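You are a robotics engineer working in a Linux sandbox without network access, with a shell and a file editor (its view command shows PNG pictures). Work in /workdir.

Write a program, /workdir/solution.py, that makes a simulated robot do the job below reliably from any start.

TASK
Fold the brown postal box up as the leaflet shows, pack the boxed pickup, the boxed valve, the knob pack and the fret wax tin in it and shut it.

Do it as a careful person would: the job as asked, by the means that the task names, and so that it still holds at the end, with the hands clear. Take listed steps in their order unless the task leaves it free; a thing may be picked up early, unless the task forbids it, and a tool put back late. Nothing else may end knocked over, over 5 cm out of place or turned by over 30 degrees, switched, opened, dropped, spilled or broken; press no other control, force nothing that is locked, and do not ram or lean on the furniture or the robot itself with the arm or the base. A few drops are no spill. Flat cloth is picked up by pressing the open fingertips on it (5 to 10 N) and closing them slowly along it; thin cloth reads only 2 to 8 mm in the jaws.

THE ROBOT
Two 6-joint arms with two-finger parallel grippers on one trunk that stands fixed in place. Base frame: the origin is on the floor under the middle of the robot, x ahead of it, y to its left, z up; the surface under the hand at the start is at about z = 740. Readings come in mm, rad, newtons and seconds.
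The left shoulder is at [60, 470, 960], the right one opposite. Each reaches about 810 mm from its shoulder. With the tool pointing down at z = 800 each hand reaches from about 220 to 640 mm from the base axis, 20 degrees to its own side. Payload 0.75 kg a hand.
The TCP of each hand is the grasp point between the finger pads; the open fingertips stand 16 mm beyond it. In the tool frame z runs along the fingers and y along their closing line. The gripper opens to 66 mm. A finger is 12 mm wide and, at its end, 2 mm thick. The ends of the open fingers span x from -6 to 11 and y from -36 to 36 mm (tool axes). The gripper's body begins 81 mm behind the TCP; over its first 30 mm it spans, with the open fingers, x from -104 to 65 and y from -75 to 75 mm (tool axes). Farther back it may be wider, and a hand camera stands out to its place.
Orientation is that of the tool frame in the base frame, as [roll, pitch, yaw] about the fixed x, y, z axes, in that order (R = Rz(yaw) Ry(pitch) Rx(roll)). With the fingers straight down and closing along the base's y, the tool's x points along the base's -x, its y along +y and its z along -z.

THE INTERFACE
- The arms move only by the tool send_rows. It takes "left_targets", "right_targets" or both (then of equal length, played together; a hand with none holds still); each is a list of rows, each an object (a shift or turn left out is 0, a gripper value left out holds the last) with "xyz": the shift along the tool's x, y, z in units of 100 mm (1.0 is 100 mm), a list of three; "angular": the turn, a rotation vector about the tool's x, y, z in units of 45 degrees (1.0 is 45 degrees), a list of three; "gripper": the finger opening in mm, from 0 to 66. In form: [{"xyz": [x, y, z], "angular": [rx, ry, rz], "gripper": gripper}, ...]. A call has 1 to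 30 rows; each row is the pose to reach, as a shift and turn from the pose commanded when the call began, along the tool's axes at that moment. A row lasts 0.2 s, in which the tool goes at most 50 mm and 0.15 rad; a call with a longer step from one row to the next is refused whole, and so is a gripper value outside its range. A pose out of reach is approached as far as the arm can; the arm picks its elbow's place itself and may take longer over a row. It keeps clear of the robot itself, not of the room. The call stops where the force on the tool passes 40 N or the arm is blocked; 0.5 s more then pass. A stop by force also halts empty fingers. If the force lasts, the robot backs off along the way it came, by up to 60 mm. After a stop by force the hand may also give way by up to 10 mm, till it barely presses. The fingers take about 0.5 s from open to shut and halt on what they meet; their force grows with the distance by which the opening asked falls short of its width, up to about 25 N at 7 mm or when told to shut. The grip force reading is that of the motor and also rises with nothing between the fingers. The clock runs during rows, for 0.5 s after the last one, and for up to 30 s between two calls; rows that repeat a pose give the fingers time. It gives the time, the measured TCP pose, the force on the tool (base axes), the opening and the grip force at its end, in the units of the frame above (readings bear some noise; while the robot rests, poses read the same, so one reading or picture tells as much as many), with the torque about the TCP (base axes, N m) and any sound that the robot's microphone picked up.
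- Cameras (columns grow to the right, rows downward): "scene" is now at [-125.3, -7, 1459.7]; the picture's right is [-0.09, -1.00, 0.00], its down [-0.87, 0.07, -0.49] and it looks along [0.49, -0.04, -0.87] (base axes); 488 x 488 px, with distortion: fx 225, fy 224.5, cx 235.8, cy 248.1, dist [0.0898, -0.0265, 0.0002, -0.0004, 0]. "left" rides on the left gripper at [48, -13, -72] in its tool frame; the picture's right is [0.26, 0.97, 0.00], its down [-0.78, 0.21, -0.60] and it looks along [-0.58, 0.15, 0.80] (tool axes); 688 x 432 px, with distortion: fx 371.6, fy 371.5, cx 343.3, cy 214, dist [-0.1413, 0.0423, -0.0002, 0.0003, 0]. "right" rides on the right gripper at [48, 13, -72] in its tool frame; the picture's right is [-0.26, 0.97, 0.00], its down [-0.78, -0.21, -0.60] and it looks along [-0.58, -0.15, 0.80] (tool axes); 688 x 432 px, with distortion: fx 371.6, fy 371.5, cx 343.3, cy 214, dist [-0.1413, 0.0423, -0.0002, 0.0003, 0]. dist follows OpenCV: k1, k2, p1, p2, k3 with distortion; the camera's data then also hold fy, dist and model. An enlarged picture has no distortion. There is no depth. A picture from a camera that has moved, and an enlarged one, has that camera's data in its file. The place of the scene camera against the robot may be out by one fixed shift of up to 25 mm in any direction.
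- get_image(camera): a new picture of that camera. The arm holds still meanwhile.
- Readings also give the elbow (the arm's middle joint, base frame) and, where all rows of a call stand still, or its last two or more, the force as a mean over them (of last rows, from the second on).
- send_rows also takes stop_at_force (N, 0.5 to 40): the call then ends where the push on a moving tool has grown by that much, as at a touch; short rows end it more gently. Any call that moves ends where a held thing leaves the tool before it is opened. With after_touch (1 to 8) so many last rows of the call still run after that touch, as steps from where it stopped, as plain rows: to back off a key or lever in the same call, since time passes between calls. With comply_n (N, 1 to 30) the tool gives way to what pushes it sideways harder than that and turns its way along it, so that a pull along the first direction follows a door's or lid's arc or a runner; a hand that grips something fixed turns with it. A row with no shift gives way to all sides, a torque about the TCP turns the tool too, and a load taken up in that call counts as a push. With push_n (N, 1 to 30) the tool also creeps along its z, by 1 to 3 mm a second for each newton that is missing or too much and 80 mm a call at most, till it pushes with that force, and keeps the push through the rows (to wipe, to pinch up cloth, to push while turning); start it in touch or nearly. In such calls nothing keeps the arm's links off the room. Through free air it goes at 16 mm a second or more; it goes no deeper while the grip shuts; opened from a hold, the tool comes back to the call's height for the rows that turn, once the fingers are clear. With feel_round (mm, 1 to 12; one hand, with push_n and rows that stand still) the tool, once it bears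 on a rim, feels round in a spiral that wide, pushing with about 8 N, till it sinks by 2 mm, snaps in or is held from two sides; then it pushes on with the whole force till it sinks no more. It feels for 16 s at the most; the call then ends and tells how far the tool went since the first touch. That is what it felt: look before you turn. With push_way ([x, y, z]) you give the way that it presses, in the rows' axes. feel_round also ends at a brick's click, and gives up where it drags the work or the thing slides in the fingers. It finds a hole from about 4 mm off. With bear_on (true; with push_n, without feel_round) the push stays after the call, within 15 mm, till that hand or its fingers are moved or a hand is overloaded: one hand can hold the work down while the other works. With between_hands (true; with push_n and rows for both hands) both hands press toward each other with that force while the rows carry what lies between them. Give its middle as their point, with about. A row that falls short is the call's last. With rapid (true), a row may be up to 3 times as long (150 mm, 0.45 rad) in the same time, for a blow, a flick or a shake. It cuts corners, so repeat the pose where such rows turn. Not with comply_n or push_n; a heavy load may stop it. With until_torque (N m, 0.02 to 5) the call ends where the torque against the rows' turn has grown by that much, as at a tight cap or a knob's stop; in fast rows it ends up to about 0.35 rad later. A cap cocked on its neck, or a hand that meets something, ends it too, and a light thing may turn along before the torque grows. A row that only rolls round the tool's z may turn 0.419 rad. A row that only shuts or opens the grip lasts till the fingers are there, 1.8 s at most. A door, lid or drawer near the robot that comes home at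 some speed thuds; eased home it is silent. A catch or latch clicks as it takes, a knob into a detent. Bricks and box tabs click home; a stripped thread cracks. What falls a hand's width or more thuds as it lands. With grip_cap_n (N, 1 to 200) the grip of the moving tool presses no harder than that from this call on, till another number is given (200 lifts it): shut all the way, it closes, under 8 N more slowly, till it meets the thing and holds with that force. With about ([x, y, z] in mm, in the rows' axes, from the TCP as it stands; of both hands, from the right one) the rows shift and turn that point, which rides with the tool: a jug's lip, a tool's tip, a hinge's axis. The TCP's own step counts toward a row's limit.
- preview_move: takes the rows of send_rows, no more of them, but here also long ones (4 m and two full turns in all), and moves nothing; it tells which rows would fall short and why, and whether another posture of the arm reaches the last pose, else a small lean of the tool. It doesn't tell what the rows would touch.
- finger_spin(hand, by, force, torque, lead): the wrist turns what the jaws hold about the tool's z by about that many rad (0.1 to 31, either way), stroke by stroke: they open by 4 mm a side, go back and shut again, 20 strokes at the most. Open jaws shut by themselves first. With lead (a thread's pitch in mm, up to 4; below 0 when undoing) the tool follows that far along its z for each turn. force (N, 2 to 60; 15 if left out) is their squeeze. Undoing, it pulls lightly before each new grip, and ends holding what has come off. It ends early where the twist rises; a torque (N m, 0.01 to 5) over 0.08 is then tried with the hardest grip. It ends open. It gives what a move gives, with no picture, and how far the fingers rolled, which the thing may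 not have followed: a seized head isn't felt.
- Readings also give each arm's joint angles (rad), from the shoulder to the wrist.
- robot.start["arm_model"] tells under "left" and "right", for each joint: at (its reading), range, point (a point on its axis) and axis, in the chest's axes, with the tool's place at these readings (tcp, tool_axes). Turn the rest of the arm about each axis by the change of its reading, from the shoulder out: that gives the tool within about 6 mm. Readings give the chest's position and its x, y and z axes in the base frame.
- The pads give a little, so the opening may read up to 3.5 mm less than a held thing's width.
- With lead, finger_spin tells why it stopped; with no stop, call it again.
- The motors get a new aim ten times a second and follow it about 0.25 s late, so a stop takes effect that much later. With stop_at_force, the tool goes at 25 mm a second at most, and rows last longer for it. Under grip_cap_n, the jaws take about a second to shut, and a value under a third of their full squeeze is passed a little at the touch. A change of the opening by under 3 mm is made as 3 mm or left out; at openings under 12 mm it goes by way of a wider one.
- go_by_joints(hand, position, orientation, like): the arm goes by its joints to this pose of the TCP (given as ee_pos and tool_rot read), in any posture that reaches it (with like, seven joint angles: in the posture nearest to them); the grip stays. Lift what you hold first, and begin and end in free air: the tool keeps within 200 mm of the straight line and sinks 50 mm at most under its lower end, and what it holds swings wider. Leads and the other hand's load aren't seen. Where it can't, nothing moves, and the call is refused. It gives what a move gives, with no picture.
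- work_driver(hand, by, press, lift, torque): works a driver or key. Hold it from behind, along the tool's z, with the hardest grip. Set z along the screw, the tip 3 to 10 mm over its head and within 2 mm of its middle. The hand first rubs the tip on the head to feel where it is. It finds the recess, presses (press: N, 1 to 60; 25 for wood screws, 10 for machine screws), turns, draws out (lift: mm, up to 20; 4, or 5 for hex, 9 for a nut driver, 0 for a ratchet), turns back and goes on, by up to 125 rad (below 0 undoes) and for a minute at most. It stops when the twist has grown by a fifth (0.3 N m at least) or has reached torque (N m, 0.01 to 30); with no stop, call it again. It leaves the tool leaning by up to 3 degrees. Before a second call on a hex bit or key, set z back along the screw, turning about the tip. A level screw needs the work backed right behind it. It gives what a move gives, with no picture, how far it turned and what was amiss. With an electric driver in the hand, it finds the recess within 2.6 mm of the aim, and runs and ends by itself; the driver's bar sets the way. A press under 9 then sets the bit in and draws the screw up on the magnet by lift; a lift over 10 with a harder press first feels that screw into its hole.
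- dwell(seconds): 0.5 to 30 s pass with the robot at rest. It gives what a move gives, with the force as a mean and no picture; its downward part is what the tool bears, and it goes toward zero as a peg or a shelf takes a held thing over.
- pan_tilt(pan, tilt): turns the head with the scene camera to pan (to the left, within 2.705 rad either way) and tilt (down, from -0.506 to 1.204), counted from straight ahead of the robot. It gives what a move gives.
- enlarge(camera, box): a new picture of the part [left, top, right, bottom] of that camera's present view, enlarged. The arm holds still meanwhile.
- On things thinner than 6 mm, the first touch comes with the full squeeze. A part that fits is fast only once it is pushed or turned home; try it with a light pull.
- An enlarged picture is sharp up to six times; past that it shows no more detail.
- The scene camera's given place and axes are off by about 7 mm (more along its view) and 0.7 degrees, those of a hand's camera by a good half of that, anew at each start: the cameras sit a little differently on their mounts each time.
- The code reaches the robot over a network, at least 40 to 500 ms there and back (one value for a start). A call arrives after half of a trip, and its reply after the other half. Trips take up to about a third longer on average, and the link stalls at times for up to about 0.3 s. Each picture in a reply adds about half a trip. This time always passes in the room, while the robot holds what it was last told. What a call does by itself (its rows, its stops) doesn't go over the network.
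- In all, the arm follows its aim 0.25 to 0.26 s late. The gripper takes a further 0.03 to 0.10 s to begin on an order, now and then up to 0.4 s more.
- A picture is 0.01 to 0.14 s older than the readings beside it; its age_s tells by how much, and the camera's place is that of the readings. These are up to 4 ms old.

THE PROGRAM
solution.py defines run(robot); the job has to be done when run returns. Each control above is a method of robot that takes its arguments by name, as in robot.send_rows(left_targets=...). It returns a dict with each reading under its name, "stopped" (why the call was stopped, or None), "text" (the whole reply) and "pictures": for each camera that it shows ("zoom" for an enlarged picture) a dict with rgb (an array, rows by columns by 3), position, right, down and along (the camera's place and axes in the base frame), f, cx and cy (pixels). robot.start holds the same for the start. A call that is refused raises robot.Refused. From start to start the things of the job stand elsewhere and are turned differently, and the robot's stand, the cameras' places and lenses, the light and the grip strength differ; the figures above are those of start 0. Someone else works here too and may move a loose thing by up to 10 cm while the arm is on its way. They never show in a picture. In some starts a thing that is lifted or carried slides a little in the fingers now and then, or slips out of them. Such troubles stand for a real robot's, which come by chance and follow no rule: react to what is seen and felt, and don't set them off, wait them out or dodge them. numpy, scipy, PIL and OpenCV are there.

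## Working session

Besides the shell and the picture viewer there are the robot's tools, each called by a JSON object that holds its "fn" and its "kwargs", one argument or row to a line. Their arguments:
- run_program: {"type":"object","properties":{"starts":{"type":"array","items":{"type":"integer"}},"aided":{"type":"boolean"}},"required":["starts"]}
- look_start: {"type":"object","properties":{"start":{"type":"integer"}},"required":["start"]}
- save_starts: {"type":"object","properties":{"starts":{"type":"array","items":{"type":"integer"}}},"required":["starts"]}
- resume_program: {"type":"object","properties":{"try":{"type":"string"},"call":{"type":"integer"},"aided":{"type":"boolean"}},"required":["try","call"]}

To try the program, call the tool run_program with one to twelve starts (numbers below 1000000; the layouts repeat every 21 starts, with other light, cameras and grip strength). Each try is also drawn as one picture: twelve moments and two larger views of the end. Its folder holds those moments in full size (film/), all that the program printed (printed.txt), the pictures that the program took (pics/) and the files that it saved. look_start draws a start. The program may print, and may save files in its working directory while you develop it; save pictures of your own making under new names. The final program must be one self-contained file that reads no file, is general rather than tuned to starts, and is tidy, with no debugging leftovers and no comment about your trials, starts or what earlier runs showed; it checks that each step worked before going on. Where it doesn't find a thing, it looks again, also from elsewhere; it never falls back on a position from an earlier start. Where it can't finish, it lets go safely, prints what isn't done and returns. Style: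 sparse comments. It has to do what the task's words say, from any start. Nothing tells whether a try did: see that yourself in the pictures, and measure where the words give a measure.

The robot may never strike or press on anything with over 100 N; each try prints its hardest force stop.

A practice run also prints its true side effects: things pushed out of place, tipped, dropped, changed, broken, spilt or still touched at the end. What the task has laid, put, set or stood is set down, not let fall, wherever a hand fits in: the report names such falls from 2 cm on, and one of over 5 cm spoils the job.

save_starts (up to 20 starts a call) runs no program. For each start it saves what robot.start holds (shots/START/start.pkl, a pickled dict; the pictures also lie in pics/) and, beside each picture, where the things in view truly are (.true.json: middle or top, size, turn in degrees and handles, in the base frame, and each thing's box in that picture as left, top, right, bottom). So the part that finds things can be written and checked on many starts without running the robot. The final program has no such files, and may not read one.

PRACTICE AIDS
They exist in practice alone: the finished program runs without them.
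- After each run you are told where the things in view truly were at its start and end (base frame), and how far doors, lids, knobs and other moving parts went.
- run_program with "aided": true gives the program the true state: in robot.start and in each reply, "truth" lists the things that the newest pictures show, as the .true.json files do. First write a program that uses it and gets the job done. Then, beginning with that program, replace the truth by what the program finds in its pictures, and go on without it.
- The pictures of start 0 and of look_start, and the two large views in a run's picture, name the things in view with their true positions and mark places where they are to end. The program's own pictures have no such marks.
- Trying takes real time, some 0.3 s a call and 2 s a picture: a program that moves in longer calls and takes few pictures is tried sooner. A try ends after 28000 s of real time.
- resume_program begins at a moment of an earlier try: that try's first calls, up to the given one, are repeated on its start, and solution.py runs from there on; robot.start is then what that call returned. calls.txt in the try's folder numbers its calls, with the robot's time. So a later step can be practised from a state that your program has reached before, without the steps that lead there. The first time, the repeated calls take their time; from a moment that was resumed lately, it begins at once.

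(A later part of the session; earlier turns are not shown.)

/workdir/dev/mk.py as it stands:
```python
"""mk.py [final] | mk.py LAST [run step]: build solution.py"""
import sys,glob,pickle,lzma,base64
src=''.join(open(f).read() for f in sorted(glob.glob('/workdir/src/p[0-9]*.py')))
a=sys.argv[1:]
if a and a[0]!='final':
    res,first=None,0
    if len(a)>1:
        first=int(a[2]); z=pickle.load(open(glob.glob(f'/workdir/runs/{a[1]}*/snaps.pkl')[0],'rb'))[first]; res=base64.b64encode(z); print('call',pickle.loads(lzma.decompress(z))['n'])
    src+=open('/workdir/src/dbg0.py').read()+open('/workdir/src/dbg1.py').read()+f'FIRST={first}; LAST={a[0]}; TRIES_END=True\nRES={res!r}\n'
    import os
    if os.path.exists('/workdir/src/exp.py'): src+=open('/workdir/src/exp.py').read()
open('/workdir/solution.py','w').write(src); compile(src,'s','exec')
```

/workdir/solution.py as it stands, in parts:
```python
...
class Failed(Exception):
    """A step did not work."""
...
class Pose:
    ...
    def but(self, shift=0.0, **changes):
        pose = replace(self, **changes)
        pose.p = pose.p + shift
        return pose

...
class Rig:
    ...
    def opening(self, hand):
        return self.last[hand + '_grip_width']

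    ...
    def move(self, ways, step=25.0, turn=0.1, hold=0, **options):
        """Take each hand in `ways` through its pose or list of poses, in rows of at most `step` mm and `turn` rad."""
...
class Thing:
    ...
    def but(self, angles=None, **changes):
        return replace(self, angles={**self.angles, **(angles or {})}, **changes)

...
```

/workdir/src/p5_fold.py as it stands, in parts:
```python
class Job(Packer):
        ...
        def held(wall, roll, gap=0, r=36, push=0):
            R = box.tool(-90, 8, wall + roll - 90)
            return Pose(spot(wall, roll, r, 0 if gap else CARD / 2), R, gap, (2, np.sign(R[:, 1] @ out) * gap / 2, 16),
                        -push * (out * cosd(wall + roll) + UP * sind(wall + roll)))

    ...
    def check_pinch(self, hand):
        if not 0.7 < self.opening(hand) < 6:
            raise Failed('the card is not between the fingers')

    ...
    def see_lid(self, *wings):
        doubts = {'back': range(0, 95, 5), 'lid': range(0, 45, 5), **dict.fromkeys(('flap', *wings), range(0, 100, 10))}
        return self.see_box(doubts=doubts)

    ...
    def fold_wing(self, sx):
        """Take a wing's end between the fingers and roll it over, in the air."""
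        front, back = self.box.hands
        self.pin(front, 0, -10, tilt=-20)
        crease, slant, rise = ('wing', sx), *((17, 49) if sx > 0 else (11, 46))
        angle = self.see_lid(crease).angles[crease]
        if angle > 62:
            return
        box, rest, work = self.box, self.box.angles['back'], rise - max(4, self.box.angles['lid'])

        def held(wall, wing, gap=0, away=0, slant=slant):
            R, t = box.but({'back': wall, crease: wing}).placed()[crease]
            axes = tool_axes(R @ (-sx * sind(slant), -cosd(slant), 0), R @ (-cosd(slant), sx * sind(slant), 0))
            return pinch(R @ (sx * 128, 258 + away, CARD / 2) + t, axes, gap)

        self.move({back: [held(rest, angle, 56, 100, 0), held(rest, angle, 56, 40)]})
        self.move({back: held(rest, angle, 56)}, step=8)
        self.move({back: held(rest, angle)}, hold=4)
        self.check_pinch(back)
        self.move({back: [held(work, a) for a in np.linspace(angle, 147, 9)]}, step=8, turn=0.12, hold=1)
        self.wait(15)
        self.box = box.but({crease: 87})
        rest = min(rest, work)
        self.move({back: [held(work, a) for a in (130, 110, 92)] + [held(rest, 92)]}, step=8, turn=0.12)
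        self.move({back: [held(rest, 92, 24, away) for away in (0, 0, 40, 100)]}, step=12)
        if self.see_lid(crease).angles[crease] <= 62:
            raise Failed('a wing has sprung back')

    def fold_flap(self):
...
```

View /workdir/pics/m.png

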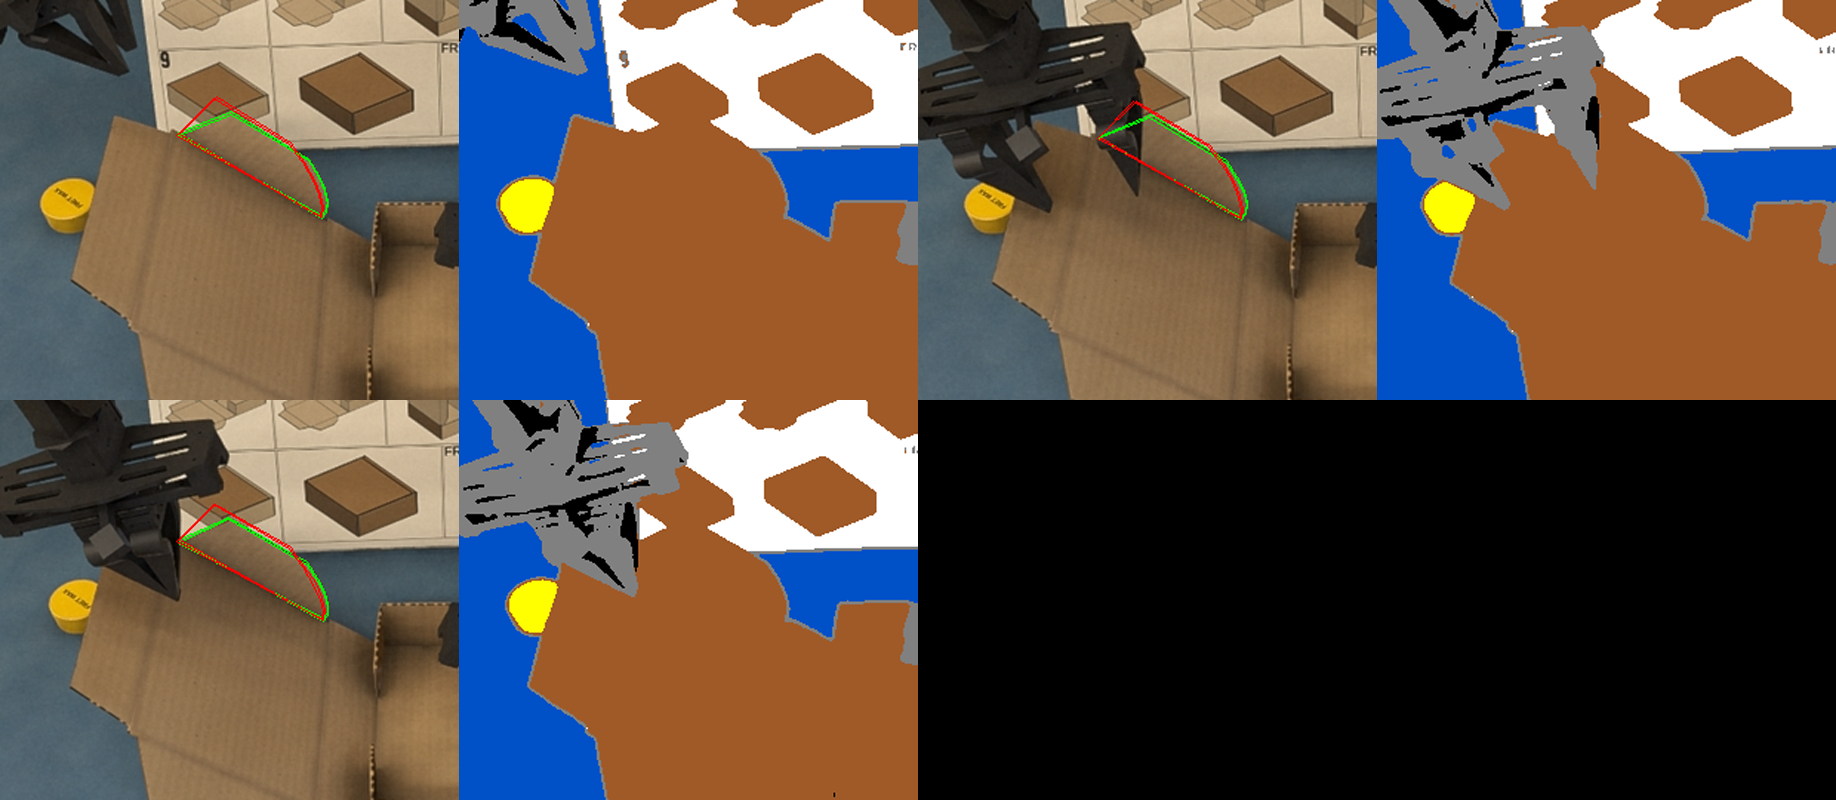

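```bash
cd /workdir/dev; python3 - <<'E'
p='/workdir/src/p5_fold.py'
s=open(p).read()
old1='''        self.move({back: [held(rest, angle, 56, 100, 0), held(rest, angle, 56, 40)]})
        self.move({back: held(rest, angle, 56)}, step=8)
        self.move({back: held(rest, angle)}, hold=4)
        self.check_pinch(back)
'''
new1='''        def take(wall, wing, gap):
            self.move({back: held(wall, wing, gap)}, step=8)
            self.move({back: held(wall, wing)}, hold=4)
            self.check_pinch(back)

        def leave(wall):
            self.move({back: [held(wall, 92, 24, away) for away in (0, 0, 40, 100)]}, step=12)

        self.move({back: [held(rest, angle, 56, 100, 0), held(rest, angle, 56, 40)]})
        take(rest, angle, 56)
'''
old2='''        self.move({back: [held(rest, 92, 24, away) for away in (0, 0, 40, 100)]}, step=12)
        if self.see_lid(crease).angles[crease] <= 62:
            raise Failed('a wing has sprung back')
'''
new2='''        leave(rest)
        if self.see_lid(crease).angles[crease] <= 62:
            # The leaflet's brown prints can pass for card, so feel whether the wing stands.
            box, rest = self.box, self.box.angles['back']
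            self.move({back: held(rest, 88, 30, 40)})
            take(rest, 88, 30)
            self.box = box.but({crease: 87})
            leave(rest)
'''
assert s.count(old1)==1 and s.count(old2)==1
open(p,'w').write(s.replace(old1,new1).replace(old2,new2))
E
python3 mk.py final; cp ../solution.py ../keep/final_077.py
python3 - <<'E'
p='/workdir/solution.py'
s=open(p).read()
old="""        if self.see_lid(crease).angles[crease] <= 62:
            # The leaflet"""
assert s.count(old)==1
s=s.replace(old,"""        if self.see_lid(crease).angles[crease] <= 162:
            print('feel', sx, {k: round(float(v), 1) for k, v in self.box.angles.items() if k in ('back', 'lid', crease)})
            # The leaflet""").replace("""            take(rest, 88, 30)
""","""            take(rest, 88, 30)
            print('felt', self.opening(back))
""")
open(p,'w').write(s)
E
timeout 100 python3 fake2.py 3 | grep -vE "\|" | tail -12; for s in 127 128 129 130 131 132 133 134 135 136; do stat -c "%w %y %n" ../runs/075_start$s/solution.py ../runs/075_start$s/film.png | cut -c12-19,48-55,72-; done
```

```text
carry knob pack [398. 324.] [372. 440.] 0.5 None
carry fret wax tin [514. 255.] [578. 310.] 0.4 None
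feel 1 {'back': 43.0, 'lid': 5.0, ('wing', 1): 87.0}
felt 2
feel -1 {'back': 43.0, 'lid': 5.0, ('wing', -1): 87.0}
felt 2
carry boxed pickup [ 532. -537.] [463. -18.] 2.3 None
carry boxed valve [ 689. -369.] [419.   -7.5] 3.1 None
carry knob pack [372. 440.] [370.   7.] 1.3 None
carry fret wax tin [578. 310.] [371. -56.] 0.7 None
The box is folded, packed and shut.
calls 341 rows 2965
18:51:4218:51:42 ../runs/075_start127/solution.py
19:30:0900:00:00 ../runs/075_start127/film.png
18:51:4118:51:41 ../runs/075_start128/solution.py
19:30:5100:00:00 ../runs/075_start128/film.png
18:51:4418:51:44 ../runs/075_start129/solution.py
19:32:4900:00:00 ../runs/075_start129/film.png
18:52:4418:52:44 ../runs/075_start130/solution.py
19:31:0000:00:00 ../runs/075_start130/film.png
18:54:0418:54:04 ../runs/075_start131/solution.py
19:29:1600:00:00 ../runs/075_start131/film.png
18:52:5218:52:52 ../runs/075_start132/solution.py
19:29:0700:00:00 ../runs/075_start132/film.png
18:52:5818:52:58 ../runs/075_start133/solution.py
19:26:2000:00:00 ../runs/075_start133/film.png
18:51:4318:51:43 ../runs/075_start134/solution.py
19:33:5700:00:00 ../runs/075_start134/film.png
18:54:0018:54:00 ../runs/075_start135/solution.py
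19:29:0900:00:00 ../runs/075_start135/film.png
18:52:4918:52:49 ../runs/075_start136/solution.py
19:36:1700:00:00 ../runs/075_start136/film.png
```

```bash
cd /workdir/runs; python3 - <<'E'
import glob,os,re,collections,subprocess
g=collections.defaultdict(list)
for d in sorted(glob.glob('0[4-7]*')):
    try:
        a=os.stat(d+'/solution.py').st_mtime; b=int(subprocess.check_output(['stat','-c','%W',d+'/film.png']))
        n=len(open(d+'/calls.txt').readlines())
        g[d[:3]].append((round((b-a)/60),n))
    except Exception as e: pass
for k,v in g.items(): print(k,v)
E
```

```text
040 [(19, 312)]
041 [(28, 479)]
042 [(18, 542)]
043 [(23, 447), (30, 576), (29, 548)]
044 [(17, 388)]
045 [(20, 373)]
046 [(7, 158)]
047 [(31, 495), (42, 631), (23, 419), (21, 369), (21, 369), (28, 496)]
048 [(35, 624), (24, 439), (37, 658), (33, 520), (30, 527), (32, 560)]
049 [(17, 326)]
050 [(31, 531), (31, 544), (45, 733), (31, 530), (21, 516), (35, 665)]
051 [(23, 516), (33, 535), (40, 660), (29, 515), (30, 504), (31, 546), (32, 538), (30, 506)]
052 [(32, 551)]
053 [(8, 562)]
054 [(2, 533)]
055 [(30, 546), (29, 505), (31, 525), (32, 521), (29, 522), (29, 537)]
056 [(26, 509)]
057 [(25, 507)]
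058 [(24, 503)]
059 [(1, 506)]
060 [(29, 524)]
061 [(17, 319), (29, 511), (27, 525), (28, 524), (29, 500), (29, 570), (27, 509), (28, 542), (26, 527), (26, 491)]
062 [(14, 247)]
063 [(29, 436), (33, 506), (35, 511), (34, 536), (34, 560), (35, 536), (36, 529), (51, 809)]
064 [(22, 361)]
065 [(1, 362)]
066 [(23, 430)]
067 [(14, 526)]
068 [(35, 453), (44, 539), (37, 461), (35, 448), (43, 532), (37, 431), (36, 410), (45, 548)]
069 [(2, 367)]
070 [(3, 367)]
071 [(15, 569)]
072 [(7, 445)]
073 [(9, 460)]
074 [(10, 469)]
075 [(38, 508), (39, 526), (41, 551), (38, 506), (35, 503), (36, 508), (33, 423), (42, 532), (35, 507), (43, 668)]
```

```bash
cd /workdir; cp keep/final_077.py solution.py; diff keep/final_075.py solution.py; python3 -c "import ast;ast.parse(open('solution.py').read())"; awk 'length>120' solution.py | wc -l
```

```text
1457a1458,1465
>         def take(wall, wing, gap):
>             self.move({back: held(wall, wing, gap)}, step=8)
>             self.move({back: held(wall, wing)}, hold=4)
>             self.check_pinch(back)
> 
>         def leave(wall):
>             self.move({back: [held(wall, 92, 24, away) for away in (0, 0, 40, 100)]}, step=12)
> 
1459,1461c1467
<         self.move({back: held(rest, angle, 56)}, step=8)
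<         self.move({back: held(rest, angle)}, hold=4)
<         self.check_pinch(back)
---
>         take(rest, angle, 56)
1467c1473
<         self.move({back: [held(rest, 92, 24, away) for away in (0, 0, 40, 100)]}, step=12)
---
>         leave(rest)
1469c1475,1480
<             raise Failed('a wing has sprung back')
---
>             # The leaflet's brown prints can pass for card, so feel whether the wing stands.
>             box, rest = self.box, self.box.angles['back']
>             self.move({back: held(rest, 88, 30, 40)})
>             take(rest, 88, 30)
>             self.box = box.but({crease: 87})
>             leave(rest)
0
```

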